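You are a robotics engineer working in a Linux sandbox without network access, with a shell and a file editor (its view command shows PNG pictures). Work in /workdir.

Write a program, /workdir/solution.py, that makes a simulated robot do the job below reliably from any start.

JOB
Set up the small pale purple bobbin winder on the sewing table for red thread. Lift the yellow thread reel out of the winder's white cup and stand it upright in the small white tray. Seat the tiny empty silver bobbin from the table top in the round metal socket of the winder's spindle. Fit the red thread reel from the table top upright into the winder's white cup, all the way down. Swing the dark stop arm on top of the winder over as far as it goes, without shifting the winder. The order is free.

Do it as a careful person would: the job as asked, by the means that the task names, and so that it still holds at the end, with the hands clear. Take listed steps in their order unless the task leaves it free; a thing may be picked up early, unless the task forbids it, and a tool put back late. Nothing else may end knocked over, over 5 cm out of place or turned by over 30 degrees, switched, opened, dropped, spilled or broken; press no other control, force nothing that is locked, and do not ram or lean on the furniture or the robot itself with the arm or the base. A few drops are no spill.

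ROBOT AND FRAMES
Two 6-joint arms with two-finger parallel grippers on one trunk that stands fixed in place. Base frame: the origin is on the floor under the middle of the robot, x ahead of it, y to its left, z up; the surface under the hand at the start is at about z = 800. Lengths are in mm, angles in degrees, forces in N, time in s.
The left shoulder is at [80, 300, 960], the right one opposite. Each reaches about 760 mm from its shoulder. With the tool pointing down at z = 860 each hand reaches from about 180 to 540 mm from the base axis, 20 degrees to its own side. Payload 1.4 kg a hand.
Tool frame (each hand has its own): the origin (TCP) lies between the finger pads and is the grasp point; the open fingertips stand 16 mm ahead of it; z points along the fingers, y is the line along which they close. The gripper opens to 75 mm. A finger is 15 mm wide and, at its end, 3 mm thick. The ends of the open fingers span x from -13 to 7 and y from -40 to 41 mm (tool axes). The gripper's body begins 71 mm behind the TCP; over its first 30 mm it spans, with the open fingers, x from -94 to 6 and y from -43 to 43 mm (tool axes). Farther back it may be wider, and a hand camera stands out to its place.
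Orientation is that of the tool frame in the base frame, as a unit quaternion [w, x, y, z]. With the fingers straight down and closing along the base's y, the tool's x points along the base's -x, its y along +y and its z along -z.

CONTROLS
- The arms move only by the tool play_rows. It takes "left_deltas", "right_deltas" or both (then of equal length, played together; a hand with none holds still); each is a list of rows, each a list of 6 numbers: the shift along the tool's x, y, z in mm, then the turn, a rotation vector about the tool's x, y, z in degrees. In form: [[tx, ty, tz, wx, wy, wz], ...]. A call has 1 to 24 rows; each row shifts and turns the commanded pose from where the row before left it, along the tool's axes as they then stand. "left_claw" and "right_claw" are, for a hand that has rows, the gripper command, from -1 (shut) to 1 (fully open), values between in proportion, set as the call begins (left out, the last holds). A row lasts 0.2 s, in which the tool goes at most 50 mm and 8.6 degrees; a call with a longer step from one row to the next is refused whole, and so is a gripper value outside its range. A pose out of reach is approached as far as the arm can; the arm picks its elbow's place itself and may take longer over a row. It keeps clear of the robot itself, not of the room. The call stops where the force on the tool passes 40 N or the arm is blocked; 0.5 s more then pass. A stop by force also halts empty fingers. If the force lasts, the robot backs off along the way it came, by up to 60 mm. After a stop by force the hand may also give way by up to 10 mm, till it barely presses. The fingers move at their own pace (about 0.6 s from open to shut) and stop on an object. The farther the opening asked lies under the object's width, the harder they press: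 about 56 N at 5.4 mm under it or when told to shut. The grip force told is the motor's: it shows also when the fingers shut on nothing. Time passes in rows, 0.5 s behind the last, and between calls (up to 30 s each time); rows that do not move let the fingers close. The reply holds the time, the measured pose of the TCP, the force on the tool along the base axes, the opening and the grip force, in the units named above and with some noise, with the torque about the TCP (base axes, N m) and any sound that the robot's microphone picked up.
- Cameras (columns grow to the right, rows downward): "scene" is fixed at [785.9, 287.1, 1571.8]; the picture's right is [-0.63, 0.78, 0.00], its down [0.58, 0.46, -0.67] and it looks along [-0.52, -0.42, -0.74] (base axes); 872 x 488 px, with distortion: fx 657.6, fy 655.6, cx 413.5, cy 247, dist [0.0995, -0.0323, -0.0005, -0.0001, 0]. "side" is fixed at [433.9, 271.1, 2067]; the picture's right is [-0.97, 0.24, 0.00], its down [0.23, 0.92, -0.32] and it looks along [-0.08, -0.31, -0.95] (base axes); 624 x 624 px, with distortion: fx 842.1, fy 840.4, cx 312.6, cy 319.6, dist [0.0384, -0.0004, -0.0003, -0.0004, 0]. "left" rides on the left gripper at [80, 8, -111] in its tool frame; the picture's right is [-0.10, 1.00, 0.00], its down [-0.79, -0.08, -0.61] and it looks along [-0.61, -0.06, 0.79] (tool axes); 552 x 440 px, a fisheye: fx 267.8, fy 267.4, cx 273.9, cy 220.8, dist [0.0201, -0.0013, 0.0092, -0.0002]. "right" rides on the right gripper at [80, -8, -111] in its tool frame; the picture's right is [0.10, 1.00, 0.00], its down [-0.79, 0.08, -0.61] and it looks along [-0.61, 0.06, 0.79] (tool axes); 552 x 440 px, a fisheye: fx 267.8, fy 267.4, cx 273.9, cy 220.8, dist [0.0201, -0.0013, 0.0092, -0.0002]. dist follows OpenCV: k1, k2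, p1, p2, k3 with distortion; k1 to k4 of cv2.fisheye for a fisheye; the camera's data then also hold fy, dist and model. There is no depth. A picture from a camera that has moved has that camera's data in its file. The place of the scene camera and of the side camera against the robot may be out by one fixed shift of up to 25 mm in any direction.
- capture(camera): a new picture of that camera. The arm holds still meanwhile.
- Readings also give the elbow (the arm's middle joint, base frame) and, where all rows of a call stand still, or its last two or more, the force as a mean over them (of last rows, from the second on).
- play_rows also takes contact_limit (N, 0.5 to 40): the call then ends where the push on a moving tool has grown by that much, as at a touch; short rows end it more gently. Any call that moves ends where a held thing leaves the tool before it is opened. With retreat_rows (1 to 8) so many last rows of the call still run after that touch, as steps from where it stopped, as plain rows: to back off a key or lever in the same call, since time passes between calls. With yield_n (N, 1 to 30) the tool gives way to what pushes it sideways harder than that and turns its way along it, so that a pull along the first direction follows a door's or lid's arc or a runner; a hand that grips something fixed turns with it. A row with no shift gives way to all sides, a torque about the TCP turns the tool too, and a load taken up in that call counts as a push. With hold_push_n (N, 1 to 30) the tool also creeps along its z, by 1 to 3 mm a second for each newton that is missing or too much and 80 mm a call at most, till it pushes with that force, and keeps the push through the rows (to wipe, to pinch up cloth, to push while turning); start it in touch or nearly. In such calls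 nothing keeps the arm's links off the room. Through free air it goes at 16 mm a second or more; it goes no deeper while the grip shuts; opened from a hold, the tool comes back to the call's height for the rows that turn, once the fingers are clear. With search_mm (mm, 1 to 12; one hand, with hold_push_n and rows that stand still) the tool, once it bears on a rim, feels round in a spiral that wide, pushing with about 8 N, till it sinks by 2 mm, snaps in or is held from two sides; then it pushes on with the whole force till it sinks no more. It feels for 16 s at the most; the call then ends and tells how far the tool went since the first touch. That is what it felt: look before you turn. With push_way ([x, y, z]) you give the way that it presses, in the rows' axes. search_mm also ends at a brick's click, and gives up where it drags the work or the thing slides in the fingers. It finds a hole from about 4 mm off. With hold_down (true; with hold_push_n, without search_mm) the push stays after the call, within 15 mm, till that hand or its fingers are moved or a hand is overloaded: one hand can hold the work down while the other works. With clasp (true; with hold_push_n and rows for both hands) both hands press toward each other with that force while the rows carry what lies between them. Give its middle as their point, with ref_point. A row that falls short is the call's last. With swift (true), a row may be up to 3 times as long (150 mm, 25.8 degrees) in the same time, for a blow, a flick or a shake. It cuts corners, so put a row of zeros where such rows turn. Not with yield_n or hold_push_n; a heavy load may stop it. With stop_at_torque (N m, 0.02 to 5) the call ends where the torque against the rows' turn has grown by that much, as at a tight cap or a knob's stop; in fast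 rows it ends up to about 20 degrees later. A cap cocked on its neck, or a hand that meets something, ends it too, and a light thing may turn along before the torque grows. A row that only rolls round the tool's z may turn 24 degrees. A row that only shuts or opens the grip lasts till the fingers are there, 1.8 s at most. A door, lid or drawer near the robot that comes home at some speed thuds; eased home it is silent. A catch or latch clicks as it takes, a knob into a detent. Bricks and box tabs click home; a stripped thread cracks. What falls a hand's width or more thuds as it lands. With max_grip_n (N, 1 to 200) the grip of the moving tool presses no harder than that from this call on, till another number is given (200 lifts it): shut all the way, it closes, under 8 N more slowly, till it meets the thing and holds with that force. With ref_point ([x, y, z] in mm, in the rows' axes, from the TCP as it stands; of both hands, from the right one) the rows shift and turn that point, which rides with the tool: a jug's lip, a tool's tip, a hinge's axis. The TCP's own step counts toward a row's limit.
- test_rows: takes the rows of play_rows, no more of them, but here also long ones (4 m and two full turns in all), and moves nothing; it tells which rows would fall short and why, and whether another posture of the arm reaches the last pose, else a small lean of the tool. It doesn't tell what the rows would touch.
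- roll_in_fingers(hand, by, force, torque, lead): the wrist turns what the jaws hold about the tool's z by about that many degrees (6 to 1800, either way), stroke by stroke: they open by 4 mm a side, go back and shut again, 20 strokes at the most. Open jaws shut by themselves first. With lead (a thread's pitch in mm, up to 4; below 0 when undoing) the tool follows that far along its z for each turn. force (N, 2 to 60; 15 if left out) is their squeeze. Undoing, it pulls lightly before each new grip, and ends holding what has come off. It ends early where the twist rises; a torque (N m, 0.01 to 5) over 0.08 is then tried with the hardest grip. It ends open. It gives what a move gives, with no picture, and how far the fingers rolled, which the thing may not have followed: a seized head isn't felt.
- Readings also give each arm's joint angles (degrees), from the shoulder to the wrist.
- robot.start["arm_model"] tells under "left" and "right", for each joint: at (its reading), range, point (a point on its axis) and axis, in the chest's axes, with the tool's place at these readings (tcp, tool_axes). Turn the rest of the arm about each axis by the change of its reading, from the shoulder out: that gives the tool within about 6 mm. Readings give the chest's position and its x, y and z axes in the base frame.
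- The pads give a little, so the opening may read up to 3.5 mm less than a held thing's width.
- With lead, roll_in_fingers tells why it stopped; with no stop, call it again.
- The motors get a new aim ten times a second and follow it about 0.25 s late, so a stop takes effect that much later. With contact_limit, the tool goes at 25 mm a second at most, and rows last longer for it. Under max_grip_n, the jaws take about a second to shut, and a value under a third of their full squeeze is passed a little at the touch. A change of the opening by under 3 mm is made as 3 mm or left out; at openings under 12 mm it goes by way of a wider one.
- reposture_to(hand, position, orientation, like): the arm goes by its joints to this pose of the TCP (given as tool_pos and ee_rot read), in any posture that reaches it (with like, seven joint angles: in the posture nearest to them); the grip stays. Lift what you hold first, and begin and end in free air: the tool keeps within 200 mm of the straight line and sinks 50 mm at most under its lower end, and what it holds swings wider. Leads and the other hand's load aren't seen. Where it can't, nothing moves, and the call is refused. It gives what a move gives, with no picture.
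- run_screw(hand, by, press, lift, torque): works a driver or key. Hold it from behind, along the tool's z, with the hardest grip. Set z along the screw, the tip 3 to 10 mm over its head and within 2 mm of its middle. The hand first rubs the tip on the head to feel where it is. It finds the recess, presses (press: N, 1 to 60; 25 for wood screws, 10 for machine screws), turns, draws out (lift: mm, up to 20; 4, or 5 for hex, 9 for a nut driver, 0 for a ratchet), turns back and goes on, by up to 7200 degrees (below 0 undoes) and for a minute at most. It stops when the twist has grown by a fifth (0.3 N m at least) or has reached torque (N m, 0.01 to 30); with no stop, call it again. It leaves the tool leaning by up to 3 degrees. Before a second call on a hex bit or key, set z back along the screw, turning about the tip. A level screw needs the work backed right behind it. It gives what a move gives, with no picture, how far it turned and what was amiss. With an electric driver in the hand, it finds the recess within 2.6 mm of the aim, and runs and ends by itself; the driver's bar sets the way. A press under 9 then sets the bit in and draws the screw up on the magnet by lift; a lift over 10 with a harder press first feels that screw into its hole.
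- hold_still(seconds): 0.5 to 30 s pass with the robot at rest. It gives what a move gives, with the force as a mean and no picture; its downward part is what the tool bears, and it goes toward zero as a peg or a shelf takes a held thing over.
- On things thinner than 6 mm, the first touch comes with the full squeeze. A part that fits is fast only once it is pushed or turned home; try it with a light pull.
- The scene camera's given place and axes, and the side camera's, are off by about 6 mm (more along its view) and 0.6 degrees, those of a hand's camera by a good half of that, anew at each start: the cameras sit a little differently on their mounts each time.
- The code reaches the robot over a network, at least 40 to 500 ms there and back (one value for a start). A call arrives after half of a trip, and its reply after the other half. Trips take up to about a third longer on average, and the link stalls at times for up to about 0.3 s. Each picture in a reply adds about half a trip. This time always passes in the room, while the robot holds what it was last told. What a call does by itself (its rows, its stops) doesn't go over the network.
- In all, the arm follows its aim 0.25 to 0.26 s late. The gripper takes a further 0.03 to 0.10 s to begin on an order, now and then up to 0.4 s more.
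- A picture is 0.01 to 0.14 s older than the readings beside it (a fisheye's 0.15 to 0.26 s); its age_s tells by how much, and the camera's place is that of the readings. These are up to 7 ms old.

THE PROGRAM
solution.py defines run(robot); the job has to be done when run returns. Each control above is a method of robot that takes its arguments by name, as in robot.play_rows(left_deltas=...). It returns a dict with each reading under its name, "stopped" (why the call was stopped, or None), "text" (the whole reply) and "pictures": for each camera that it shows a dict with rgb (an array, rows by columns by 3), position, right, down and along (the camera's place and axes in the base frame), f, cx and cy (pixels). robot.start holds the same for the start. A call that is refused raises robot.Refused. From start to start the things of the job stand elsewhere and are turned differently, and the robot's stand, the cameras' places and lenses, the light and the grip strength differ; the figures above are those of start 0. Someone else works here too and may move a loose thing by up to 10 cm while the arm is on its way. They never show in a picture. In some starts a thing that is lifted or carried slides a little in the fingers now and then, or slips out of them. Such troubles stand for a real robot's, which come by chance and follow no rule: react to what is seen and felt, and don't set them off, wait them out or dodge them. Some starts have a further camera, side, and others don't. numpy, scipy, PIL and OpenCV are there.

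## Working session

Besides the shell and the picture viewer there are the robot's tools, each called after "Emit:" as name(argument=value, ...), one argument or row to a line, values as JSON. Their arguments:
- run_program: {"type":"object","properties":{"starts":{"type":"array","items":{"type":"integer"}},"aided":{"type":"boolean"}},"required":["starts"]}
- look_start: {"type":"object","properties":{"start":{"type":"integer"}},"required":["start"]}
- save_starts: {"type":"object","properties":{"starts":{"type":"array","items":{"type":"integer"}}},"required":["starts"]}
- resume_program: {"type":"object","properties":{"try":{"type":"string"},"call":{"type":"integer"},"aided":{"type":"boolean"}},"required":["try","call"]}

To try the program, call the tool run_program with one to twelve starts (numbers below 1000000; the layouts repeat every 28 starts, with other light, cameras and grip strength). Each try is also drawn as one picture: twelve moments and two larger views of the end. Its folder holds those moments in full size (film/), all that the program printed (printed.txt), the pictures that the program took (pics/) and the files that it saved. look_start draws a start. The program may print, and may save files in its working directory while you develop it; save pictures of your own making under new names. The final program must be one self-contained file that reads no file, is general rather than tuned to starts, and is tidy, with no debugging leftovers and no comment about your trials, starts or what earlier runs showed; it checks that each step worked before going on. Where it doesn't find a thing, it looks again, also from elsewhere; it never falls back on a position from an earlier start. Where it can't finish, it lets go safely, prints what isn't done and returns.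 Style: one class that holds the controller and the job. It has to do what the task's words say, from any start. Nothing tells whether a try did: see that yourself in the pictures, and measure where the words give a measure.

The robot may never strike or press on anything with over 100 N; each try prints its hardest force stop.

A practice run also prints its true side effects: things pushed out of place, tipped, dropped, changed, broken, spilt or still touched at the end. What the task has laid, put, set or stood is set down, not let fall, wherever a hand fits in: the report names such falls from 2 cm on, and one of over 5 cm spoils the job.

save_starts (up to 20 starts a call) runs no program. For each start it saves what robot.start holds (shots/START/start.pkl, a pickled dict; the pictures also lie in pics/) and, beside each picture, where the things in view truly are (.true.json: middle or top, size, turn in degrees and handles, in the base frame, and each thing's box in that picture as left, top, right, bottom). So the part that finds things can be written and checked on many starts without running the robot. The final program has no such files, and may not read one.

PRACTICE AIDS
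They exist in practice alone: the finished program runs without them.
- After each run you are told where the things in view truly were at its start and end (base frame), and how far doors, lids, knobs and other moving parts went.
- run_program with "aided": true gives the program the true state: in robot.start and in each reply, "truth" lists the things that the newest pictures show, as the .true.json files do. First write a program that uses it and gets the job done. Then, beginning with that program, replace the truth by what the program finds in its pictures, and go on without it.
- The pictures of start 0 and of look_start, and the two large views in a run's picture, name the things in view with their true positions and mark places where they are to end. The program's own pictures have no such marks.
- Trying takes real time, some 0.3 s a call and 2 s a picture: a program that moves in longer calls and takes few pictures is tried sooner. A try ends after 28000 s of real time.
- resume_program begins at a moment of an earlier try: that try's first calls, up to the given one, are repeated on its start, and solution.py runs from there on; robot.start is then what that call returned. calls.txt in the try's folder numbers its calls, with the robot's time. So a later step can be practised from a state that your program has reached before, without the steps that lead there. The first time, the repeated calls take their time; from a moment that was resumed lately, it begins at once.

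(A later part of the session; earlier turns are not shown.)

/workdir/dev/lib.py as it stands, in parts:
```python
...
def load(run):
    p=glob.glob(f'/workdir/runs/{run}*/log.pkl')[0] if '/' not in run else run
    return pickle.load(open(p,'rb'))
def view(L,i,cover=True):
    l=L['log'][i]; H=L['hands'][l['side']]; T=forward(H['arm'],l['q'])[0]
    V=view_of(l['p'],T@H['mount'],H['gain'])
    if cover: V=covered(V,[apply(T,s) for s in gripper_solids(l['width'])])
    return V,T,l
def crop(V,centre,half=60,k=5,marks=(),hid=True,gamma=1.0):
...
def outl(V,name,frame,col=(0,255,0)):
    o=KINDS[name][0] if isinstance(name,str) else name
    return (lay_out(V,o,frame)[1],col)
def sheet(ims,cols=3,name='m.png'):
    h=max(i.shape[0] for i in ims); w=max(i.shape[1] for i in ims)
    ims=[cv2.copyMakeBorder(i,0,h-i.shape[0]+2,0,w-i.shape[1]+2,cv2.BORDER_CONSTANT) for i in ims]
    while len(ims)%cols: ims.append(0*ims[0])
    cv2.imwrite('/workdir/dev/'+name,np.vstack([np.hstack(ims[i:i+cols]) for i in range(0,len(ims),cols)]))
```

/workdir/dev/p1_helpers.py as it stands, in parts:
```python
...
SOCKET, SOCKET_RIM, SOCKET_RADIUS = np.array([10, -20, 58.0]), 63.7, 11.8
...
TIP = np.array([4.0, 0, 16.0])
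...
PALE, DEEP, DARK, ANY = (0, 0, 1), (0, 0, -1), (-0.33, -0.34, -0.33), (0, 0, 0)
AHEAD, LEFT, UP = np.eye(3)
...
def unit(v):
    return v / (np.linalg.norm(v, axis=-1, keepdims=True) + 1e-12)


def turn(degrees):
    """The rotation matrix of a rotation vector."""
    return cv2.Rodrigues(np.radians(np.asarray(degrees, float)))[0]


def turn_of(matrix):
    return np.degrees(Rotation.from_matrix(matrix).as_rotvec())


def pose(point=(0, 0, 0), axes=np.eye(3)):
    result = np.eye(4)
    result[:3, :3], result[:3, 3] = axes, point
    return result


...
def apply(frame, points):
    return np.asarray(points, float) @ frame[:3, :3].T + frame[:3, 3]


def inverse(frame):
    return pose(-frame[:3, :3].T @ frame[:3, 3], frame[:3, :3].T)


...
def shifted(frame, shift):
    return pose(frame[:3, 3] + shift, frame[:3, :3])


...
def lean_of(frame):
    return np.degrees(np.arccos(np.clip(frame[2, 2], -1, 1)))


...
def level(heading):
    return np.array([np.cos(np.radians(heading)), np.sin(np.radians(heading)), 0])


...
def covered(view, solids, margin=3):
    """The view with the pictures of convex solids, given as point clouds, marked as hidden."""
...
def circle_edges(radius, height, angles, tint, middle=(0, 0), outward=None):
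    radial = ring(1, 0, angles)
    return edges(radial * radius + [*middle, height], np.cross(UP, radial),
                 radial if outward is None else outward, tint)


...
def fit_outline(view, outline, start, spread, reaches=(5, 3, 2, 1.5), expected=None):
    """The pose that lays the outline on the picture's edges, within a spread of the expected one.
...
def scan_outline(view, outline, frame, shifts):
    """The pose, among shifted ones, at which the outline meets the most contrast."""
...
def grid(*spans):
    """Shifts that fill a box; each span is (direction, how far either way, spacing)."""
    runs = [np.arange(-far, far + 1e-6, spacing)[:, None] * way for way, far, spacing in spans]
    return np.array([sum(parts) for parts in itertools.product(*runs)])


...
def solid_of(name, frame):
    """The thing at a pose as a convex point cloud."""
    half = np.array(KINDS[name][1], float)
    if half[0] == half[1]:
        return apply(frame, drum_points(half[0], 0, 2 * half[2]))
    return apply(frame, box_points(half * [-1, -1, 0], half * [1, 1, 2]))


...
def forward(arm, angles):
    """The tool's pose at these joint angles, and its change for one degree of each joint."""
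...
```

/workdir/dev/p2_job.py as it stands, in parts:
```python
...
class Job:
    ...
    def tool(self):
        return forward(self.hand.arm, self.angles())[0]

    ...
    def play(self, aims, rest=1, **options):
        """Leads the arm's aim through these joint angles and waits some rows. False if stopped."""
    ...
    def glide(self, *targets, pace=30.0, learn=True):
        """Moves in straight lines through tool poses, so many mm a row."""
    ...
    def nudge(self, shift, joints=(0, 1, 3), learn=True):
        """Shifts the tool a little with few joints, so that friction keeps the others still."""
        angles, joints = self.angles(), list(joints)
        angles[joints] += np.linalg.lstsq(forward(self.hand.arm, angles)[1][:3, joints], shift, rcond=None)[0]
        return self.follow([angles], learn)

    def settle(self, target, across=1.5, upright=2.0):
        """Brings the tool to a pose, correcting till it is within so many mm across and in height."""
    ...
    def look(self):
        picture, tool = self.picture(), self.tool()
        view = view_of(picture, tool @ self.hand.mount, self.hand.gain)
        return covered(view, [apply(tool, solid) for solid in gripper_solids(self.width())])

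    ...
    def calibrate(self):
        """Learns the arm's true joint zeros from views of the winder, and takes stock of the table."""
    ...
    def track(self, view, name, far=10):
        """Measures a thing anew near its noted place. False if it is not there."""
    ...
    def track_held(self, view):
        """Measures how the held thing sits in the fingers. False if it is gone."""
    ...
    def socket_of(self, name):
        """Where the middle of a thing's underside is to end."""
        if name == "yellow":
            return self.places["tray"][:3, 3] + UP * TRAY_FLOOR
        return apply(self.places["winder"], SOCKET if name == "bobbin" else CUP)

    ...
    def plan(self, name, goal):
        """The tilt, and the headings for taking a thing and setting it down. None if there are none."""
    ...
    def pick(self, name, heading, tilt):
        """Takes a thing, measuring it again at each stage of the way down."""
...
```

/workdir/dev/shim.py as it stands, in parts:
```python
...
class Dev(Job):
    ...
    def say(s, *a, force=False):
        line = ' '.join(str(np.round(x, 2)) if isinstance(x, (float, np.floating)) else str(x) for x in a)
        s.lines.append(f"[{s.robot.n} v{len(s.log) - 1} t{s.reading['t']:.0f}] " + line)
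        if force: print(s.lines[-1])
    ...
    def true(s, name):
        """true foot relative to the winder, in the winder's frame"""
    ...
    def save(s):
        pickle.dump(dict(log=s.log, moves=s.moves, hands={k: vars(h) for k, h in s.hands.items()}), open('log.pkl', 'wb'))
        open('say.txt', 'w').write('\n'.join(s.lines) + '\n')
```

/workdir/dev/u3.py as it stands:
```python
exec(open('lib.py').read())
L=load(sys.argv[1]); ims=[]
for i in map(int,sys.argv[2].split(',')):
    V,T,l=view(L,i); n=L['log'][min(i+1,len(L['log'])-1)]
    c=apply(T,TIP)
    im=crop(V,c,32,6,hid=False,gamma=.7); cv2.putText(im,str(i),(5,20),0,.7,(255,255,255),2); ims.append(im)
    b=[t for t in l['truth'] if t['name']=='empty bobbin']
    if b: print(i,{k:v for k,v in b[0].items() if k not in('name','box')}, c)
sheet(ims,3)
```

View /workdir/dev/m.png

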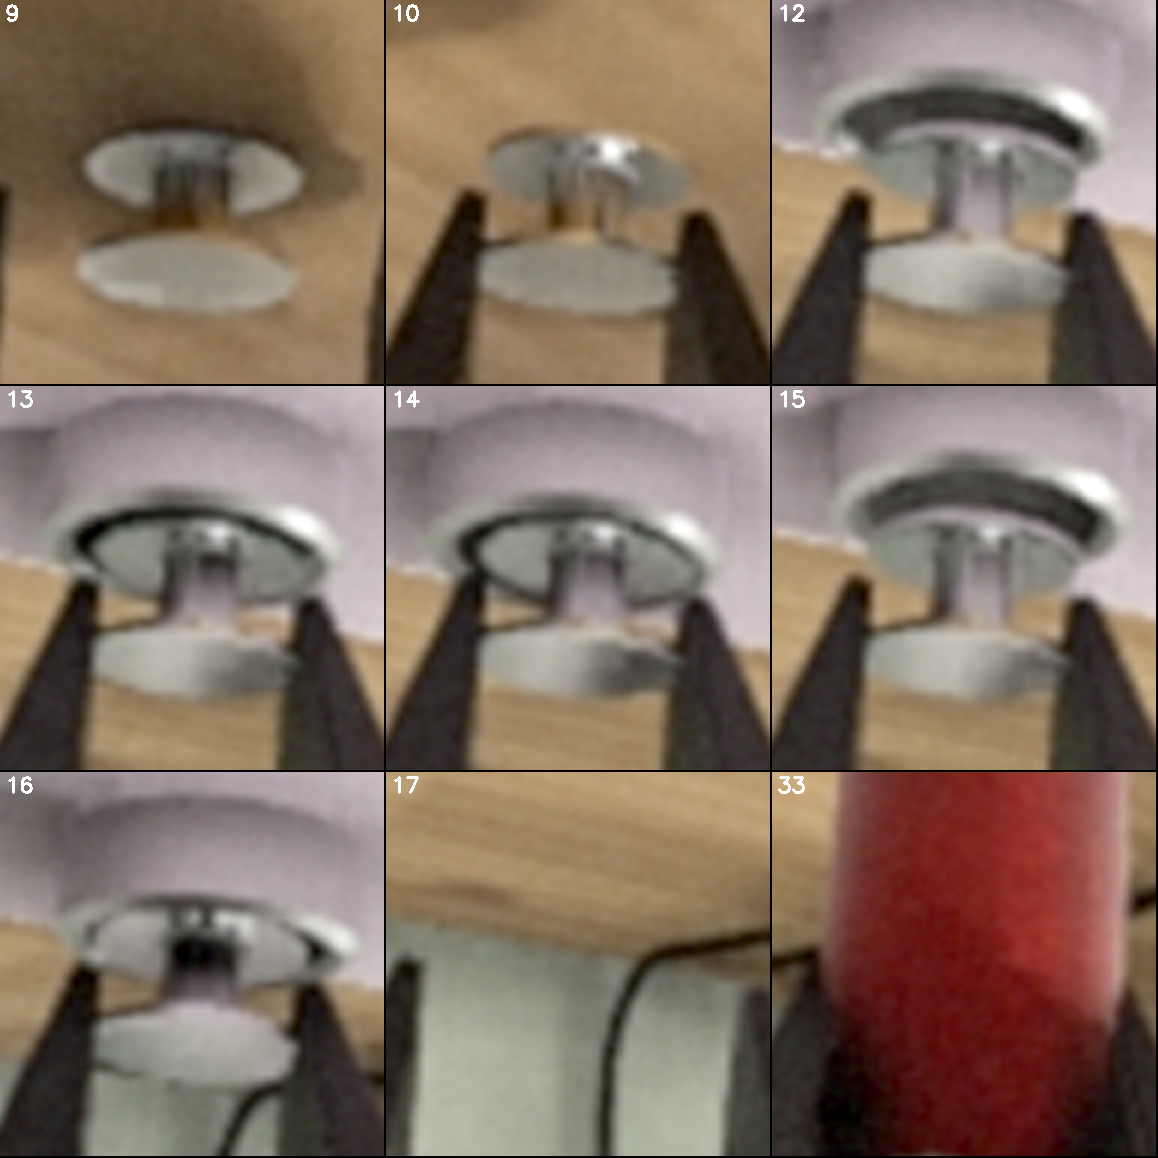

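```bash
cd /workdir/dev
cat > x4.py <<'EOF'
def run(robot):
    j = Dev(robot); name = 'bobbin'
    try:
        j.say('cal', j.calibrate(), j.hand.told['rest'] - j.hand.arm['rest'], j.wall)
        p = j.plan(name, j.socket_of(name))
        ok = j.pick(name, p[1], p[0]); j.say('pick', name, ok, force=True)
        heading = p[2]; out = level(heading); side = np.cross(UP, out)
        def above(rise, dip, off):
            return pose(j.socket_of(name) + UP * rise + out * off[0] + side * off[1], turn(UP * heading) @ turn([0, dip, 0])) @ inverse(j.grip)
        def state(tag):
            v = j.look(); Job.track(j, v, 'winder'); me, tr, tilt = j.true(name)
            w = [t for t in j.truth if t['name'] == 'bobbin winder']
            R = turn(UP * heading)
            j.say('##', tag, 'me', (me - SOCKET) @ R, 'true', np.round((tr - SOCKET) @ R, 1), tilt, w[0]['centre'][:2] if w else '')
        for dip, off in [(7, (-1, 0)), (7, (-2.5, 0)), (7, (-1, 2)), (7, (0, 0)), (7, (-2, -2)), (7, (-3.5, 0)), (0, (0.5, 0)), (0, (0.5, 0)), (0, (-1.5, 0))]:
            j.glide(above(32, dip, off)); v = j.look(); j.track_held(v); j.track(v, 'winder')
            for k in range(2):
                j.settle(above(11, dip, (off[0] + 0.8, off[1])), 0.6, 1.5); state(f'hover {dip} {off}')
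            j.nudge(-UP * 13, joints=[1], learn=False); state('down')
            aim = j.hand.aim.copy(); aim[2] -= 0.35 + 0.5; j.play([aim]); state('push')
            j.glide(shifted(j.tool(), UP * 15), pace=8, learn=False)
    finally:
        j.save()
EOF
cat p1_helpers.py p2_job.py shim.py x4.py > ../solution.py
python - <<'EOF'
exec(open('/workdir/dev/lib.py').read())
L=load('011'); l=L['log'][13]; print(l['q']); print(forward(L['hands']['right']['arm'],l['q'])[1]); print(L['hands']['right']['sag'],L['hands']['right']['friction'])
EOF
```

```text
[19.18 43.53 72.01 27.49 89.53  5.29]
[[-3.21 -1.26 -4.42 -3.57  0.95 -0.25]
 [ 9.24 -0.44 -1.54 -1.24 -2.74  0.73]
 [ 0.   -9.43 -6.28 -1.97  0.01 -0.  ]
 [ 0.   -0.33 -0.33 -0.33 -0.75  0.58]
 [ 0.    0.94  0.94  0.94 -0.26  0.2 ]
 [ 1.    0.   -0.   -0.   -0.61 -0.79]]
[-0.18 -0.47  0.26  0.01 -0.14 -0.15] [0.18 0.43 0.23 0.21 0.27 0.29]
```

```bash
cd /workdir/dev; sed -i 's/aim\[2\] -= 0.35 + 0.5;/aim[2] -= 0.3 + 0.5; aim[1] += 0.33;/' x4.py; cat p1_helpers.py p2_job.py shim.py x4.py > ../solution.py
```

```text
(no output)
```

Emit:
run_program(
  starts=[0,8],
  aided=true,
)

```text
start 0: the program ran to its end; ended at 216 s after 231 calls; force stops 0; side effects: bobbin is still touched; picture: runs/012_start0/film.png
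truly, at the start (base frame, mm): thread reel middle [590.0, -35.0, 883.0], turned 90.0 degrees; bobbin tray top [420.0, -110.0, 803.0], turned 90.0 degrees; empty bobbin middle [409.0, 121.0, 806.0], turned 16.0 degrees; winder spindle top [590.0, -110.0, 858.0], turned -90.0 degrees; thread reel middle [495.0, -304.0, 828.0], turned -20.0 degrees; winder reel cup top [590.0, -35.0, 855.0], turned -90.0 degrees; bobbin winder stop arm middle [580.0, -153.0, 867.0], turned to 0.0 degrees (shut 0.0, open 25.0); sewing machine power switch middle [535.0, 190.0, 832.0], turned to -0.0 degrees (shut 0.0, open 24.0); wound bobbin middle [575.0, 350.0, 866.0], turned 90.0 degrees; bobbin winder power switch middle [520.0, -145.0, 829.0], turned to -0.0 degrees (shut 0.0, open 24.0); bobbin tray middle [420.0, -110.0, 807.0], turned 90.0 degrees; sewing machine stitch dial middle [590.0, 210.0, 940.0], turned to -60.0 degrees (shut -60.0, open 60.0); sewing machine middle [642.0, 378.0, 953.0], turned -90.0 degrees; sewing machine speed dial middle [590.0, 205.0, 1040.0], turned to -60.0 degrees (shut -60.0, open 60.0); bobbin winder spindle middle [590.0, -110.0, 858.0], turned to -0.0 degrees (shut 0.0, open 360.0); bobbin winder middle [580.0, -90.0, 834.0], turned -90.0 degrees
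truly, at the end (base frame, mm): thread reel middle [590.0, -35.0, 883.0], turned 90.0 degrees; bobbin tray top [420.0, -110.0, 803.0], turned 90.0 degrees; empty bobbin middle [591.0, -109.0, 883.0], turned -17.0 degrees; winder spindle top [590.0, -110.0, 858.0], turned -149.0 degrees; thread reel middle [495.0, -304.0, 828.0], turned -20.0 degrees; winder reel cup top [590.0, -35.0, 855.0], turned -90.0 degrees; bobbin winder stop arm middle [580.0, -153.0, 867.0], turned to 0.0 degrees (shut 0.0, open 25.0); bobbin winder spindle middle [590.0, -110.0, 858.0], turned to -58.8 degrees (shut 0.0, open 360.0); bobbin winder middle [580.0, -90.0, 834.0], turned -90.0 degrees; bobbin winder power switch middle [520.0, -145.0, 829.0], turned to -0.0 degrees (shut 0.0, open 24.0); sewing machine power switch middle [535.0, 190.0, 832.0], turned to -0.0 degrees (shut 0.0, open 24.0); bobbin tray middle [420.0, -110.0, 807.0], turned 90.0 degrees; wound bobbin middle [575.0, 350.0, 866.0], turned 90.0 degrees; bobbin winder cord middle [762.0, -155.0, 826.0]; sewing machine stitch dial middle [590.0, 210.0, 940.0], turned to -60.0 degrees (shut -60.0, open 60.0); bobbin winder plug middle [800.0, -200.0, 821.0], turned 90.0 degrees
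truly, parts that move: bobbin winder stop arm turns from 0 (shut) to 25 (open) degrees: 0 at the start, 0 to 0 on the way, 0 at the end; sewing machine power switch turns from 0 (shut) to 24 (open) degrees: -0 at the start, -0 to -0 on the way, -0 at the end; bobbin winder power switch turns from 0 (shut) to 24 (open) degrees: -0 at the start, -0 to -0 on the way, -0 at the end; sewing machine stitch dial turns from -60 (shut) to 60 (open) degrees: -60 at the start, -60 to -60 on the way, -60 at the end; sewing machine speed dial turns from -60 (shut) to 60 (open) degrees: -60 at the start, -60 to -60 on the way, -60 at the end; bobbin winder spindle turns from 0 (shut) to 360 (open) degrees: -0 at the start, -58.8 to -0 on the way, -58.8 at the end; sewing machine start key slides from 0 (shut) to 3 (open) mm: -0 at the start, -0 to -0 on the way, -0 at the end; sewing machine needle bar slides from 0 (shut) to 18 (open) mm: -0 at the start, -0 to -0 on the way, -0 at the end
[33 v10 t39] pick bobbin True

start 8: the program ran to its end; ended at 185 s after 217 calls; force stops 0; side effects: bobbin is still touched; picture: runs/012_start8/film.png
truly, at the start (base frame, mm): thread reel middle [590.0, -85.0, 883.0], turned 90.0 degrees; bobbin tray top [420.0, -160.0, 803.0], turned 90.0 degrees; empty bobbin middle [434.0, 74.0, 806.0], turned -15.0 degrees; winder spindle top [590.0, -160.0, 858.0], turned -90.0 degrees; thread reel middle [609.0, -293.0, 828.0], turned -131.0 degrees; winder reel cup top [590.0, -85.0, 855.0], turned -90.0 degrees; bobbin winder stop arm middle [580.0, -203.0, 867.0], turned to 0.0 degrees (shut 0.0, open 25.0); bobbin tray middle [420.0, -160.0, 807.0], turned 90.0 degrees; bobbin winder power switch middle [520.0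, -195.0, 829.0], turned to -0.0 degrees (shut 0.0, open 24.0); wound bobbin middle [575.0, 300.0, 866.0], turned 90.0 degrees; sewing machine power switch middle [535.0, 140.0, 832.0], turned to -0.0 degrees (shut 0.0, open 24.0); bobbin winder spindle middle [590.0, -160.0, 858.0], turned to -0.0 degrees (shut 0.0, open 360.0); sewing machine stitch dial middle [590.0, 160.0, 940.0], turned to -60.0 degrees (shut -60.0, open 60.0); sewing machine middle [642.0, 328.0, 953.0], turned -90.0 degrees; bobbin winder middle [580.0, -140.0, 834.0], turned -90.0 degrees; sewing machine start key middle [598.0, 430.0, 975.0], slid to -0.0 (shut 0.0, open 3.0)
truly, at the end (base frame, mm): thread reel middle [590.0, -85.0, 883.0], turned 90.0 degrees; bobbin tray top [420.0, -160.0, 803.0], turned 90.0 degrees; empty bobbin middle [590.0, -159.0, 881.0], turned -54.0 degrees; winder spindle top [590.0, -160.0, 858.0], turned -99.0 degrees; thread reel middle [609.0, -293.0, 828.0], turned -131.0 degrees; winder reel cup top [590.0, -85.0, 855.0], turned -90.0 degrees; bobbin winder stop arm middle [580.0, -203.0, 867.0], turned to 0.0 degrees (shut 0.0, open 25.0); bobbin winder spindle middle [590.0, -160.0, 858.0], turned to -9.4 degrees (shut 0.0, open 360.0); bobbin winder middle [580.0, -140.0, 834.0], turned -90.0 degrees; bobbin winder power switch middle [520.0, -195.0, 829.0], turned to -0.0 degrees (shut 0.0, open 24.0); wound bobbin middle [575.0, 300.0, 866.0], turned 90.0 degrees; bobbin tray middle [420.0, -160.0, 807.0], turned 90.0 degrees; bobbin winder cord middle [762.0, -206.0, 826.0]; sewing machine power switch middle [535.0, 140.0, 832.0], turned to -0.0 degrees (shut 0.0, open 24.0); bobbin winder plug middle [800.0, -250.0, 821.0], turned 90.0 degrees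; sewing machine stitch dial middle [590.0, 160.0, 940.0], turned to -60.0 degrees (shut -60.0, open 60.0)
truly, parts that move: bobbin winder stop arm turns from 0 (shut) to 25 (open) degrees: 0 at the start, 0 to 0 on the way, 0 at the end; bobbin winder power switch turns from 0 (shut) to 24 (open) degrees: -0 at the start, -0 to -0 on the way, -0 at the end; sewing machine power switch turns from 0 (shut) to 24 (open) degrees: -0 at the start, -0 to -0 on the way, -0 at the end; bobbin winder spindle turns from 0 (shut) to 360 (open) degrees: -0 at the start, -9.4 to 25.4 on the way, -9.4 at the end; sewing machine stitch dial turns from -60 (shut) to 60 (open) degrees: -60 at the start, -60 to -60 on the way, -60 at the end; sewing machine start key slides from 0 (shut) to 3 (open) mm: -0 at the start, -0 to -0 on the way, -0 at the end; sewing machine needle bar slides from 0 (shut) to 18 (open) mm: -0 at the start, -0 to -0 on the way, -0 at the end; sewing machine speed dial turns from -60 (shut) to 60 (open) degrees: -60 at the start, -60 to -60 on the way, -60 at the end
[36 v10 t41] pick bobbin True
```

```bash
cd /workdir/dev; for s in 0 8; do grep -E '##|held|plan|bobbin' ../runs/012_start$s/say.txt | sed -E 's/\[[0-9]+ (v[0-9]+) t[0-9]+\]/\1/; s/ +/ /g; s/\[5[89][0-9].0, -[0-9]+.0\]//' | cut -c1-110 | awk '{ if ($3=="hover") {h++; if (h%2==1) next}; print}'; echo; done
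```

```text
v5 spot bobbin True [413.02 108.69 800. ]
v5 spot bobbin True [417.17 120.83 800. ]
v5 plan bobbin right [38. 49.68 19.09]
v6 track bobbin True [414.71 121.39 802.3 ] [-2.46 0.57 2.3 0.01 -0.01 -0. ] (0.85, 52) 
v7 track bobbin True [414.17 121.54 802.58] [-0.81 -0.24 0.64 0.02 -0. 0. ] (0.93, 62) 
v8 track bobbin True [415.11 121.65 802.56] [ 0.6 0.06 0.21 0.03 0. -0. ] (0.93, 62) 
v9 track bobbin True [414.94 121.38 802.64] [ 0.4 0.02 0.06 0.03 -0. -0. ] (0.94, 63) 
v10 held bobbin True w 18.2 [ 0.22 -0.19 0.24 0.14 0.23 0. ] (0.69, 25) F [0.8, -1.0, -2.3]
v10 pick bobbin True
v11 held bobbin True w 18.2 [-0.61 -0.23 -0.16 0.15 -3.52 0.03] (0.87, 33) F [-0.7, 0.0, 0.7]
v13 ## hover 7 (-1, 0) me [-0.23 -0.15 10.79] true [ 0.3 0.9 10. ] 10 
v14 ## down me [-0.39 -0.46 2.68] true [0.3 0.9 1. ] 11 
v15 ## push me [ 0.05 -0.42 2.73] true [1.3 0.6 1. ] 11 
v16 held bobbin True w 18.2 [-0.04 0.05 0.07 0.07 0.11 0.01] (0.78, 29) F [2.8, 1.3, -0.6]
v18 ## hover 7 (-2.5, 0) me [-2.16 -0.3 9.76] true [-0.9 0.3 8. ] 11 
v19 ## down me [-3.92 -0.13 5.45] true [-2.8 1. 4. ] 11 
v20 ## push me [-0.86 -0.05 4.79] true [0.3 0.9 3. ] 11 
v21 held bobbin True w 18.2 [-0.1 0.06 0.04 0.08 -0.21 0.01] (0.91, 32) F [7.2, 2.0, -0.8]
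v23 ## hover 7 (-1, 2) me [-0.22 2.74 10.45] true [1. 2.8 9. ] 10 
v24 ## down me [0.7 2.43 7.13] true [2.3 3.5 6. ] 10 
v25 ## push me [1.21 2.5 7.19] true [2.3 3.5 6. ] 10 
v26 held bobbin True w 18.2 [ 0.03 -0.11 0.04 0.09 0.15 0.01] (0.86, 32) F [-6.8, -1.7, -2.0]
v28 ## hover 7 (0, 0) me [ 0.47 -0.07 10.01] true [1.3 0.6 9. ] 10 
v29 ## down me [-0.36 -0.28 4.21] true [0.3 0.9 3. ] 10 
v30 ## push me [ 0.22 -0.55 3. ] true [1.3 0.6 1. ] 11 
v31 held bobbin True w 18.2 [-0.48 0.06 0.16 0.05 0.22 0.01] (0.89, 31) F [1.7, 1.0, -1.1]
v33 ## hover 7 (-2, -2) me [-1.63 -2.6 11.81] true [ 0.3 -2.2 10. ] 11 
v34 ## down me [-0.94 -1.37 3.25] true [ 0.9 -0.3 2. ] 11 
v35 ## push me [-0.44 -1.33 3.18] true [ 0.9 -0.3 1. ] 11 
v36 held bobbin True w 18.2 [ 0.08 0.12 -0.1 0.06 -0.63 0.01] (0.86, 30) F [7.9, 2.0, 1.0]
v38 ## hover 7 (-3.5, 0) me [-2.47 -0.46 10.42] true [-0.9 0.3 9. ] 11 
v39 ## down me [-1.22 -0.77 3.13] true [0. 0. 1.] 11 
v40 ## push me [-0.23 -0.76 3.14] true [ 0.9 -0.3 1. ] 11 
v41 held bobbin True w 18.2 [-0.11 -0.01 0.25 0.03 3.06 0. ] (0.83, 29) F [5.7, 1.7, 1.4]
v43 ## hover 0 (0.5, 0) me [ 1.56 0.06 11.13] true [ 2.2 0.3 12. ] 0 
v44 ## down me [ 0.08 -0.24 3.71] true [1.3 0.6 4. ] 1 
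v45 ## push me [ 0.39 -0.63 3.71] true [ 0.9 -0.3 4. ] 2 
v46 held bobbin True w 18.2 [ 0.3 0.01 0.25 -0.02 2.2 -0. ] (0.79, 27) F [-0.6, 0.9, -2.4]
v48 ## hover 0 (0.5, 0) me [ 1.37 0.49 11.13] true [ 1.6 1.6 11. ] 2 
v49 ## down me [0.78 0.41 6.03] true [1.3 0.6 6. ] 2 
v50 ## push me [ 5.39 -0.09 6.18] true [5.4 0.3 6. ] 2 
v51 held bobbin True w 18.2 [ 0.38 0.34 -0.3 -0.07 -1.85 -0. ] (0.77, 27) F [4.9, 2.1, 0.4]
v53 ## hover 0 (-1.5, 0) me [-1.32 0.77 11.65] true [-1.6 1.6 13. ] 0 
v54 ## down me [-0.89 0.76 5.65] true [-0.6 1.3 6. ] 1 
v55 ## push me [0.56 0.44 5.64] true [0.3 0.9 6. ] 2 

v5 spot bobbin True [432.82 69.33 800. ]
v5 spot bobbin True [437.23 76.31 800. ]
v5 plan bobbin right [38. 44.95 14.8 ]
v6 track bobbin True [433.73 78.08 801.66] [-3.5 1.77 1.66 0.01 -0.02 -0. ] (0.87, 53) 
v7 track bobbin True [433.93 78.41 801.83] [-0.03 0.07 0.43 0.04 0.01 -0. ] (0.96, 64) 
v8 track bobbin True [436.95 79.42 801.92] [ 3.2 1.26 0.11 0.05 -0. 0. ] (0.99, 66) 
v9 track bobbin True [436.75 79.21 802.02] [ 2.78 1.61 -0.41 0.04 -0. -0. ] (0.99, 66) 
v10 held bobbin True w 18.8 [ 0.87 0.28 0.53 -0.08 -0.12 0. ] (0.9, 37) F [-0.3, -0.1, -2.0]
v10 pick bobbin True
v11 held bobbin True w 18.8 [ 0.03 0.15 0.06 -0.06 -0.36 -0.01] (0.76, 31) F [-5.2, -0.8, -1.7]
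v13 ## hover 7 (-1, 0) me [ 0.07 -0.46 10.92] true [-1.2 -0.7 11. ] 7 
v14 ## down me [-0.6 -0.51 4.78] true [-1.2 -0.7 4. ] 8 
v15 ## push me [ 1.72 -0.42 2.5 ] true [ 1. -0.3 2. ] 8 
v16 held bobbin True w 18.8 [ 0.56 0.1 -0.2 -0.01 0.15 -0. ] (0.78, 32) F [6.2, 0.9, 1.2]
v18 ## hover 7 (-2.5, 0) me [-1.54 0.09 12.18] true [-3.2 -0.2 12. ] 8 
v19 ## down me [-1.06 0.06 4.44] true [-2.2 -0.5 4. ] 8 
v20 ## push me [0.44 0.32 4.04] true [-1. 0.3 4. ] 8 
v21 held bobbin True w 18.6 [-0.16 -0.13 -0.08 0.01 -0.44 0. ] (0.62, 25) F [6.7, 1.6, 0.9]
v23 ## hover 7 (-1, 2) me [-0.05 2.46 10.05] true [-1.4 2.4 10. ] 8 
v24 ## down me [-1.8 2.67 5.05] true [-3.4 3. 5. ] 9 
v25 ## push me [-0.09 2.53 4.96] true [-1.4 2.4 5. ] 9 
v26 held bobbin True w 18.6 [ 0.08 -0.05 0.24 -0.05 -0.02 -0.01] (0.87, 34) F [1.3, -0.4, -1.0]
v28 ## hover 7 (0, 0) me [ 0.87 -0.13 12.27] true [ 0. 0. 12.] 8 
v29 ## down me [-0.11 -0.15 4.57] true [-1.2 -0.7 4. ] 8 
v30 ## push me [ 1.84 -0.11 3.14] true [ 1. -0.3 3. ] 8 
v31 held bobbin True w 18.6 [ 0.46 0.04 -0.24 -0.02 0.55 -0. ] (0.87, 34) F [6.3, 2.6, 1.0]
v33 ## hover 7 (-2, -2) me [-0.82 -2.8 11.61] true [-3. -3.4 12. ] 7 
v34 ## down me [-0.34 -2.73 5.46] true [-1.7 -2.6 6. ] 8 
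v35 ## push me [ 1.05 -2.33 5.4 ] true [-0.8 -2.9 6. ] 8 
v36 held bobbin True w 18.6 [ 0.34 -0.01 -0.2 -0.03 0. -0. ] (0.79, 31) F [5.0, 0.5, 0.0]
v38 ## hover 7 (-3.5, 0) me [-2.8 -0.14 11.46] true [-5.3 -0.7 12. ] 7 
v39 ## down me [-1.85 0.7 4.6 ] true [-4.1 0.1 5. ] 8 
v40 ## push me [0.02 0.58 4.18] true [-1.9 0.5 5. ] 8 
v41 held bobbin True w 18.6 [-0.95 -0.23 -0.1 0.04 -0.79 0. ] (0.74, 29) F [5.1, 0.8, 0.6]
v43 ## hover 0 (0.5, 0) me [ 1.45 0.84 10.61] true [-0.7 1.2 12. ] 1 
v44 ## down me [2.86 1.03 4.9 ] true [0.3 1. 6. ] 2 
v45 ## push me [2.92 0.97 4.88] true [0.3 1. 6. ] 2 
v46 held bobbin True w 18.6 [-1.06 -0.23 0.43 0.02 0.85 0. ] (0.74, 29) F [3.4, 0.3, -1.5]
v48 ## hover 0 (0.5, 0) me [ 2.22 1.06 10.27] true [ 1.2 0.7 12. ] 1 
v49 ## down me [1.17 1. 5.07] true [0.3 1. 6. ] 1 
v50 ## push me [1.87 0.1 2.61] true [1.2 0.7 4. ] 2 
v51 held bobbin True w 18.6 [-0.15 -0.04 -0.16 0.03 -2.86 -0.01] (0.68, 27) F [5.7, 1.5, 1.2]
v53 ## hover 0 (-1.5, 0) me [-1.22 -0.18 11.97] true [-1.9 0.5 13. ] 4 
v54 ## down me [-0.8 0.2 4.44] true [-1.9 0.5 5. ] 5 
v55 ## push me [0.74 0.31 2.39] true [0.3 1. 3. ] 5 
```

```bash
cd /workdir/dev; cat > u4.py <<'EOF'
exec(open('lib.py').read())
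for run,idx in (('012_start0',(14,15,20,30,35,40,44,45,49)),('012_start8',(15,20,30,40,44,50,55))):
    L=load(run)
    for i in idx:
        V,T,l=view(L,i); W=L['log'][i+1]['places']['winder']; R=inverse(W)@T
        w=l['width']/2
        print(i,'tip',apply(R,[[4,-w,16],[4,w,16]])[:,2], 'x7',apply(R,[7,0,16])[2].round(2),'bob',(R@l['grip'])[2,3].round(2),'tilt',(180-lean_of(R)).round(1), l['force'])
    for i in (7,8,9):
        l=L['log'][i]; print([t['centre'] for t in l['truth'] if t['name']=='empty bobbin'], apply(l['tool'],TIP), l['q'], l['force'])
EOF
python u4.py; python u3.py 012_start0 14,19,20,44,45,49 >/dev/null
```

```text
14 tip [64.11 64.04] x7 62.72 bob 60.68 tilt 26.8 [-4.7, -1.9, 0.4]
15 tip [64.15 64.08] x7 62.77 bob 60.73 tilt 26.8 [-5.6, -1.6, 1.2]
20 tip [66.23 65.98] x7 64.76 bob 62.79 tilt 26.6 [-3.3, -0.8, 0.7]
30 tip [64.33 64.12] x7 62.88 bob 61.0 tilt 26.7 [-8.6, -2.6, -0.5]
35 tip [64.24 64.11] x7 62.84 bob 61.18 tilt 26.5 [-7.9, -3.3, -0.8]
40 tip [64.37 64.12] x7 62.9 bob 61.14 tilt 26.6 [-1.6, -0.1, 1.9]
44 tip [64.54 64.29] x7 62.63 bob 61.71 tilt 36.6 [-2.7, -1.7, 2.6]
45 tip [64.56 64.28] x7 62.64 bob 61.71 tilt 36.4 [-4.3, -1.6, 1.3]
49 tip [66.55 66.29] x7 64.5 bob 64.03 tilt 39.7 [-2.8, -1.2, 2.5]
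[[409.0, 121.0, 806.0]] [413.39 120.11 824.22] [49.98 42.46 84.6  15.83 89.51  5.24] [0.5, -1.0, 2.1]
[[409.0, 121.0, 806.0]] [413.5  119.62 807.25] [49.93 44.03 86.04 12.84 89.45  5.1 ] [0.1, -0.5, 2.1]
[[409.0, 121.0, 806.0]] [413.4  119.52 807.15] [49.93 44.02 86.09 12.8  89.45  5.1 ] [0.3, 0.7, 2.6]
15 tip [64.25 64.17] x7 62.69 bob 60.5 tilt 30.5 [-6.0, -1.0, -0.1]
20 tip [66.07 65.99] x7 64.53 bob 62.04 tilt 30.0 [-4.2, -1.2, 0.4]
30 tip [64.97 64.94] x7 63.46 bob 61.14 tilt 30.0 [-6.4, -0.5, -0.4]
40 tip [66.53 66.51] x7 64.98 bob 62.18 tilt 30.8 [-5.1, -2.1, 0.1]
44 tip [67.05 67.01] x7 65.21 bob 62.9 tilt 37.3 [-4.9, -1.0, 1.3]
50 tip [64.35 64.28] x7 62.51 bob 60.61 tilt 36.9 [-3.9, -1.3, 1.4]Traceback (most recent call last):
  File "/workdir/dev/u4.py", line 5, in <module>
    V,T,l=view(L,i); W=L['log'][i+1]['places']['winder']; R=inverse(W)@T
                       ~~~~~~~~^^^^^
IndexError: list index out of range
```

```bash
cd /workdir/dev; cat > u4.py <<'EOF'
exec(open('lib.py').read())
for run in ('011_start0','012_start0','012_start8'):
    L=load(run)
    for i in (7,8,9):
        l=L['log'][i]; print(l['n'],[t['centre'] for t in l['truth'] if t['name']=='empty bobbin'], apply(l['tool'],TIP), l['q'], l['force'])
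    l=L['log'][10]; G=l['grip']; T=L['log'][9]['tool']; print('place',L['log'][9]['places']['bobbin'][:3,3], 'T9@grip',(T@G)[:3,3])
    m=[m for m in L['moves'] if m['n']>L['log'][9]['n']][0]; print('after closing',apply(forward(L['hands']['right']['arm'],m['q0'])[0],TIP), m['q0'])
    for i in (11,12,16,21):
        G=L['log'][i]['grip']
        if G is not None: print(i,(T@G)[:3,3]-apply(T,TIP), turn_of((T@G)[:3,:3]))
EOF
python u4.py
```

```text
24 [[409.0, 121.0, 806.0]] [411.98 118.92 823.36] [49.98 42.13 85.36 15.36 89.42  5.27] [0.0, -1.7, 2.0]
27 [[409.0, 121.0, 806.0]] [412.68 119.4  806.77] [49.97 43.99 86.12 12.88 89.46  5.25] [0.4, -0.1, 1.7]
29 [[409.0, 121.0, 806.0]] [412.68 119.4  806.67] [49.97 44.   86.13 12.86 89.46  5.25] [-1.2, 0.1, 2.4]
place [414.47 121.2  802.34] T9@grip [413.99 120.94 802.45]
after closing [412.8  119.96 806.61] [49.97 43.94 86.41 12.36 89.45  5.53]
11 [ 1.32  1.56 -3.91] [-0.2   0.37 49.82]
12 [ 0.89  1.54 -3.79] [-0.23  0.23 49.82]
16 [-0.91  0.28 -9.16] [-2.86  5.7  49.75]
21 [ -0.21  -0.28 -33.75] [-0.07  0.68 49.73]
24 [[409.0, 121.0, 806.0]] [413.39 120.11 824.22] [49.98 42.46 84.6  15.83 89.51  5.24] [0.5, -1.0, 2.1]
27 [[409.0, 121.0, 806.0]] [413.5  119.62 807.25] [49.93 44.03 86.04 12.84 89.45  5.1 ] [0.1, -0.5, 2.1]
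29 [[409.0, 121.0, 806.0]] [413.4  119.52 807.15] [49.93 44.02 86.09 12.8  89.45  5.1 ] [0.3, 0.7, 2.6]
place [414.54 121.36 802.58] T9@grip [414.78 121.15 803.96]
after closing [412.97 119.9  805.83] [49.99 44.2  86.04 12.75 89.55  5.51]
11 [ 1.67  1.67 -2.95] [-0.1   0.12 50.  ]
12 [ 1.46  1.06 -3.11] [ 1.58 -3.11 50.01]
16 [ 1.46  1.06 -3.11] [ 1.58 -3.11 50.01]
21 [ 1.39  1.06 -3.04] [ 1.59 -2.97 50.03]
24 [[434.0, 74.0, 806.0]] [433.79  75.72 823.34] [45.21 38.54 91.21 11.95 90.3   1.6 ] [-0.2, 0.3, 2.2]
30 [[434.0, 74.0, 806.0]] [433.43  77.58 806.53] [45.47 40.09 93.19  7.72 90.56  1.56] [2.0, 1.3, -0.6]
32 [[434.0, 74.0, 806.0]] [433.43  77.58 806.53] [45.47 40.09 93.19  7.72 90.56  1.56] [1.5, 1.9, -1.0]
place [433.97  77.6  802.44] T9@grip [433.93  78.06 802.41]
after closing [433.43  77.58 806.63] [45.47 40.08 93.18  7.74 90.56  1.56]
11 [ 0.91  1.29 -3.59] [-0.03 -0.15 44.95]
12 [ 0.82  1.42 -3.52] [ 0.05 -0.51 44.94]
16 [ 0.82  1.42 -3.52] [ 0.05 -0.51 44.94]
21 [ 1.15  1.88 -3.72] [-0.02 -0.37 44.94]
```

```bash
cd /workdir/dev; cat > u5.py <<'EOF'
exec(open('lib.py').read())
ims=[]
for run in ('012_start0','012_start8'):
    L=load(run)
    for i in (6,7,8):
        V,T,l=view(L,i); P=L['log'][9]['places']['bobbin']
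        s=scan_outline(V,bobbin_outline,P,grid((AHEAD, 8, 1), (LEFT, 8, 1)))
        f,sh,n=fit_outline(V,bobbin_outline,s,(20,20,20,.1,.1,.01),(5,3,2,1.5,1.5))
        g,sh2,n2=fit_outline(V,bobbin_outline,f,(20,20,20,5,5,.01),(2,1.5,1.5))
        print(i,V['eye'][:3,3],f[:3,3],round(sh,2),n,'|',g[:3,3],turn_of(g[:3,:3]),round(sh2,2), l['q'])
        ims.append(crop(V,f[:3,3]+UP*6,30,7,[outl(V,'bobbin',f,(0,0,255))],gamma=.8))
sheet(ims,3)
EOF
python u5.py
```

```text
6 [331.25   3.72 905.34] [414.79 121.51 802.23] 0.85 52 | [415.25 122.14 801.82] [ 0.82 -0.62 -0.  ] 0.85 [49.58 40.5  81.71 20.55 89.47  4.86]
7 [327.68   5.14 879.45] [414.09 121.41 802.66] 0.93 62 | [414.37 121.82 802.44] [ 0.74 -0.24  0.  ] 0.94 [49.98 42.46 84.6  15.83 89.51  5.24]
8 [327.97   4.54 862.51] [415.09 121.64 802.57] 0.93 62 | [415.53 122.27 802.31] [ 0.88 -0.2   0.  ] 0.94 [49.93 44.03 86.04 12.84 89.45  5.1 ]
6 [336.84 -30.34 902.42] [433.69  78.03 801.71] 0.87 53 | [434.44  78.8  801.12] [ 0.48 -1.54 -0.  ] 0.9 [45.05 36.42 88.51 16.72 90.43  1.66]
7 [335.46 -30.27 877.07] [433.91  78.39 801.84] 0.96 64 | [434.22  78.89 801.62] [ 1.23  0.18 -0.  ] 0.99 [45.21 38.54 91.21 11.95 90.3   1.6 ]
8 [334.74 -28.94 858.52] [436.95  79.42 801.92] 0.99 66 | [437.77  80.42 801.56] [ 1.42 -0.31  0.  ] 1.0 [45.47 40.09 93.19  7.72 90.56  1.56]
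```

View /workdir/dev/m.png

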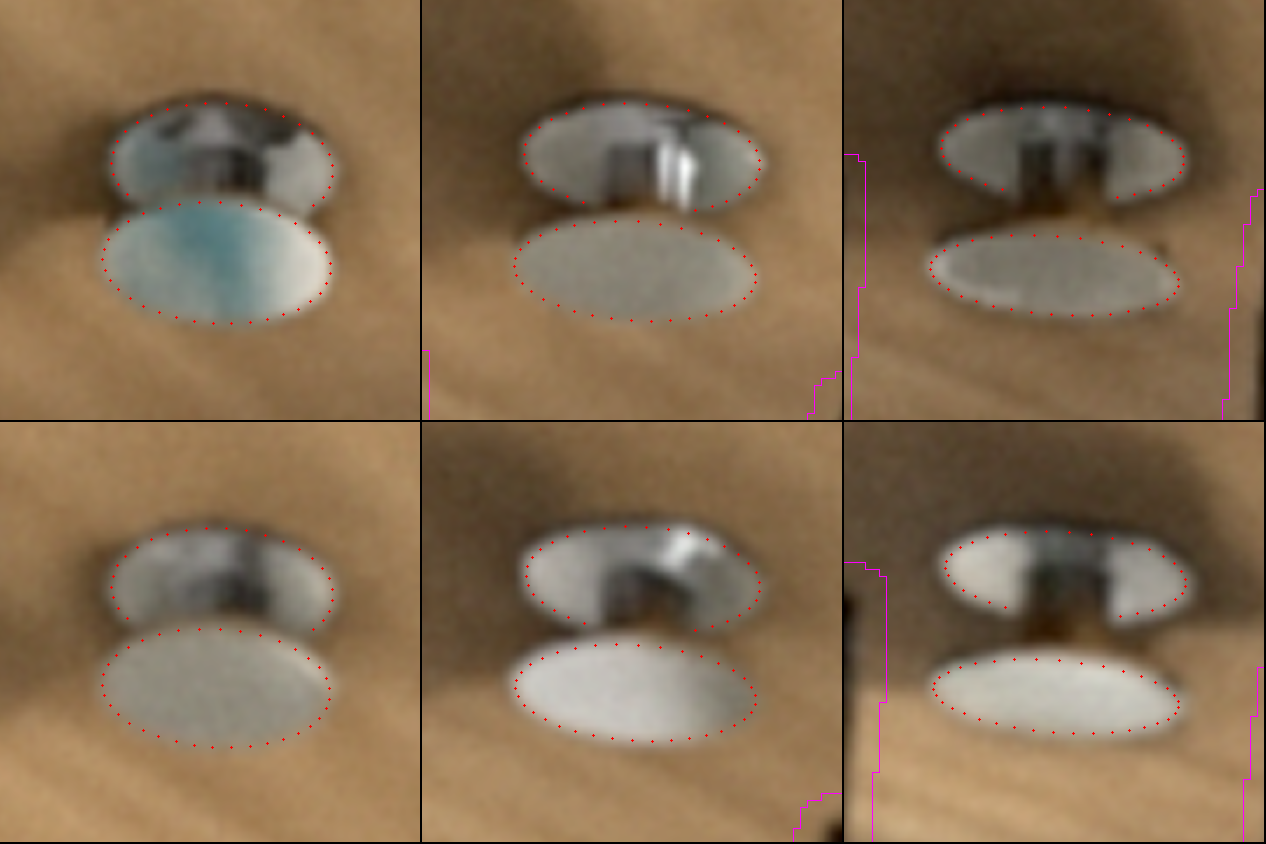

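```bash
cd /workdir/dev; cat > u6.py <<'EOF'
exec(open('lib.py').read())
ims=[]
def ringo(eye): return circle_edges(SOCKET_RADIUS, SOCKET_RIM, np.radians(np.arange(0, 360, 8)), DARK, SOCKET[:2])
for run,h in (('012_start0',19),('012_start8',15)):
    L=load(run); R=turn(UP*h)
    for i in (11,12,13,16,17,21,22,26,41,42):
        V,T,l=view(L,i); n=L['log'][i+1]; W=n['places']['winder']; B=T@n['grip']
        V2=covered(V,[solid_of('bobbin',B)])
        f,sh,c=fit_outline(V2,ringo,W,(3,3,.01,.01,.01,.01),(2,1.5,1.5))
        g,sh2,c2=fit_outline(V,bobbin_outline,B,(1,1,1,.5,.5,.01),(2,1.5,1.5))
        lat=np.cross(UP,unit((B[:3,3]-V['eye'][:3,3])*[1,1,0]))
        print(i,'ring-winder',((f-W)[:3,3]@R)[:2],round(((f-W)[:3,3]@lat),2),round(sh,2),c,' bob',((g-B)[:3,3]@R),round((g-B)[:3,3]@lat,2),round(sh2,2),c2, 'roll',turn_of(W[:3,:3])@R)
        if i in(11,13,41): ims.append(crop(V,apply(W,SOCKET)+UP*(20 if i!=13 else 12),40,5,[outl(V2,'winder',W),outl(V,'bobbin',B,(0,0,255))],gamma=.8))
sheet(ims,3)
EOF
python u6.py
```

```text
11 ring-winder [-0.42 -0.13] -0.1 0.69 31  bob [-0.3  -0.03  0.16] -0.01 0.89 33 roll [ 0.12 -0.14 -0.36]
12 ring-winder [-0.19  0.12] 0.13 0.65 15  bob [-0.06  0.85 -0.05] 0.85 0.84 31 roll [ 0.07 -0.21 -0.4 ]
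13 ring-winder [-0.28 -0.13] -0.12 0.77 20  bob [-0.27  0.38  0.05] 0.39 0.83 30 roll [ 0.09 -0.26 -0.26]
16 ring-winder [-0.42 -0.1 ] -0.08 0.78 35  bob [ 0.05  0.03 -0.09] 0.03 0.86 32 roll [ 0.16 -0.14 -0.23]
17 ring-winder [-0.32 -0.34] -0.32 0.71 17  bob [-0.27  0.02 -0.01] 0.03 0.81 30 roll [ 0.14 -0.21 -0.23]
21 ring-winder [-0.3  -0.01] 0.01 0.69 31  bob [-0.12  0.05  0.08] 0.06 0.92 33 roll [ 0.37 -0.28 -0.1 ]
22 ring-winder [-0.29 -0.02] -0.0 0.85 22  bob [ 0.16  0.7  -0.21] 0.69 0.84 31 roll [ 0.19 -0.29 -0.16]
26 ring-winder [-0.25  0.01] 0.02 0.84 38  bob [-0.08 -0.09  0.05] -0.09 0.89 33 roll [ 0.22 -0.15 -0.31]
41 ring-winder [-0.46 -0.09] -0.07 0.82 37  bob [-0.1  -0.01  0.04] -0.0 0.8 28 roll [ 0.01 -0.17 -0.18]
42 ring-winder [ 0.02 -0.17] -0.17 0.79 22  bob [ 0.12 -0.2   0.03] -0.21 0.6 21 roll [ 0.14 -0.15 -0.19]
11 ring-winder [-0.29 -0.05] -0.03 0.71 32  bob [-0.06  0.16  0.01] 0.16 0.78 32 roll [ 0.1  -0.13 -0.48]
12 ring-winder [-0.06 -0.2 ] -0.2 0.78 21  bob [-0.13 -0.18  0.02] -0.17 0.71 29 roll [ 0.17 -0.18 -0.34]
13 ring-winder [-0.12 -0.23] -0.22 0.7 19  bob [-0.42 -0.23  0.13] -0.21 0.75 30 roll [ 0.11 -0.27 -0.34]
16 ring-winder [-0.39 -0.09] -0.07 0.69 31  bob [ 0.4   0.04 -0.16] 0.02 0.78 32 roll [ 0.07 -0.18 -0.18]
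17 ring-winder [-0.09 -0.16] -0.15 0.7 19  bob [ 0.8  -0.23 -0.39] -0.27 0.8 32 roll [ 0.05 -0.09 -0.24]
21 ring-winder [-0.48 -0.16] -0.14 0.64 29  bob [ 0.25 -0.05  0.03] -0.06 0.77 30 roll [ 0.05 -0.21 -0.11]
22 ring-winder [-0.02  0.29] 0.29 0.81 21  bob [ 0.08 -0.34  0.1 ] -0.34 0.79 30 roll [ 0.09 -0.29 -0.18]
26 ring-winder [-0.36 -0.13] -0.11 0.64 29  bob [ 0.03 -0.03 -0.01] -0.03 0.9 35 roll [ 0.22 -0.22 -0.36]
41 ring-winder [-0.18 -0.24] -0.24 0.64 29  bob [-0.77 -0.14  0.24] -0.11 0.75 30 roll [ 0.21 -0.28 -0.3 ]
42 ring-winder [ 0.17 -0.06] -0.06 0.83 25  bob [-0.23 -0.28  0.02] -0.27 0.52 21 roll [ 0.19 -0.12 -0.4 ]
```

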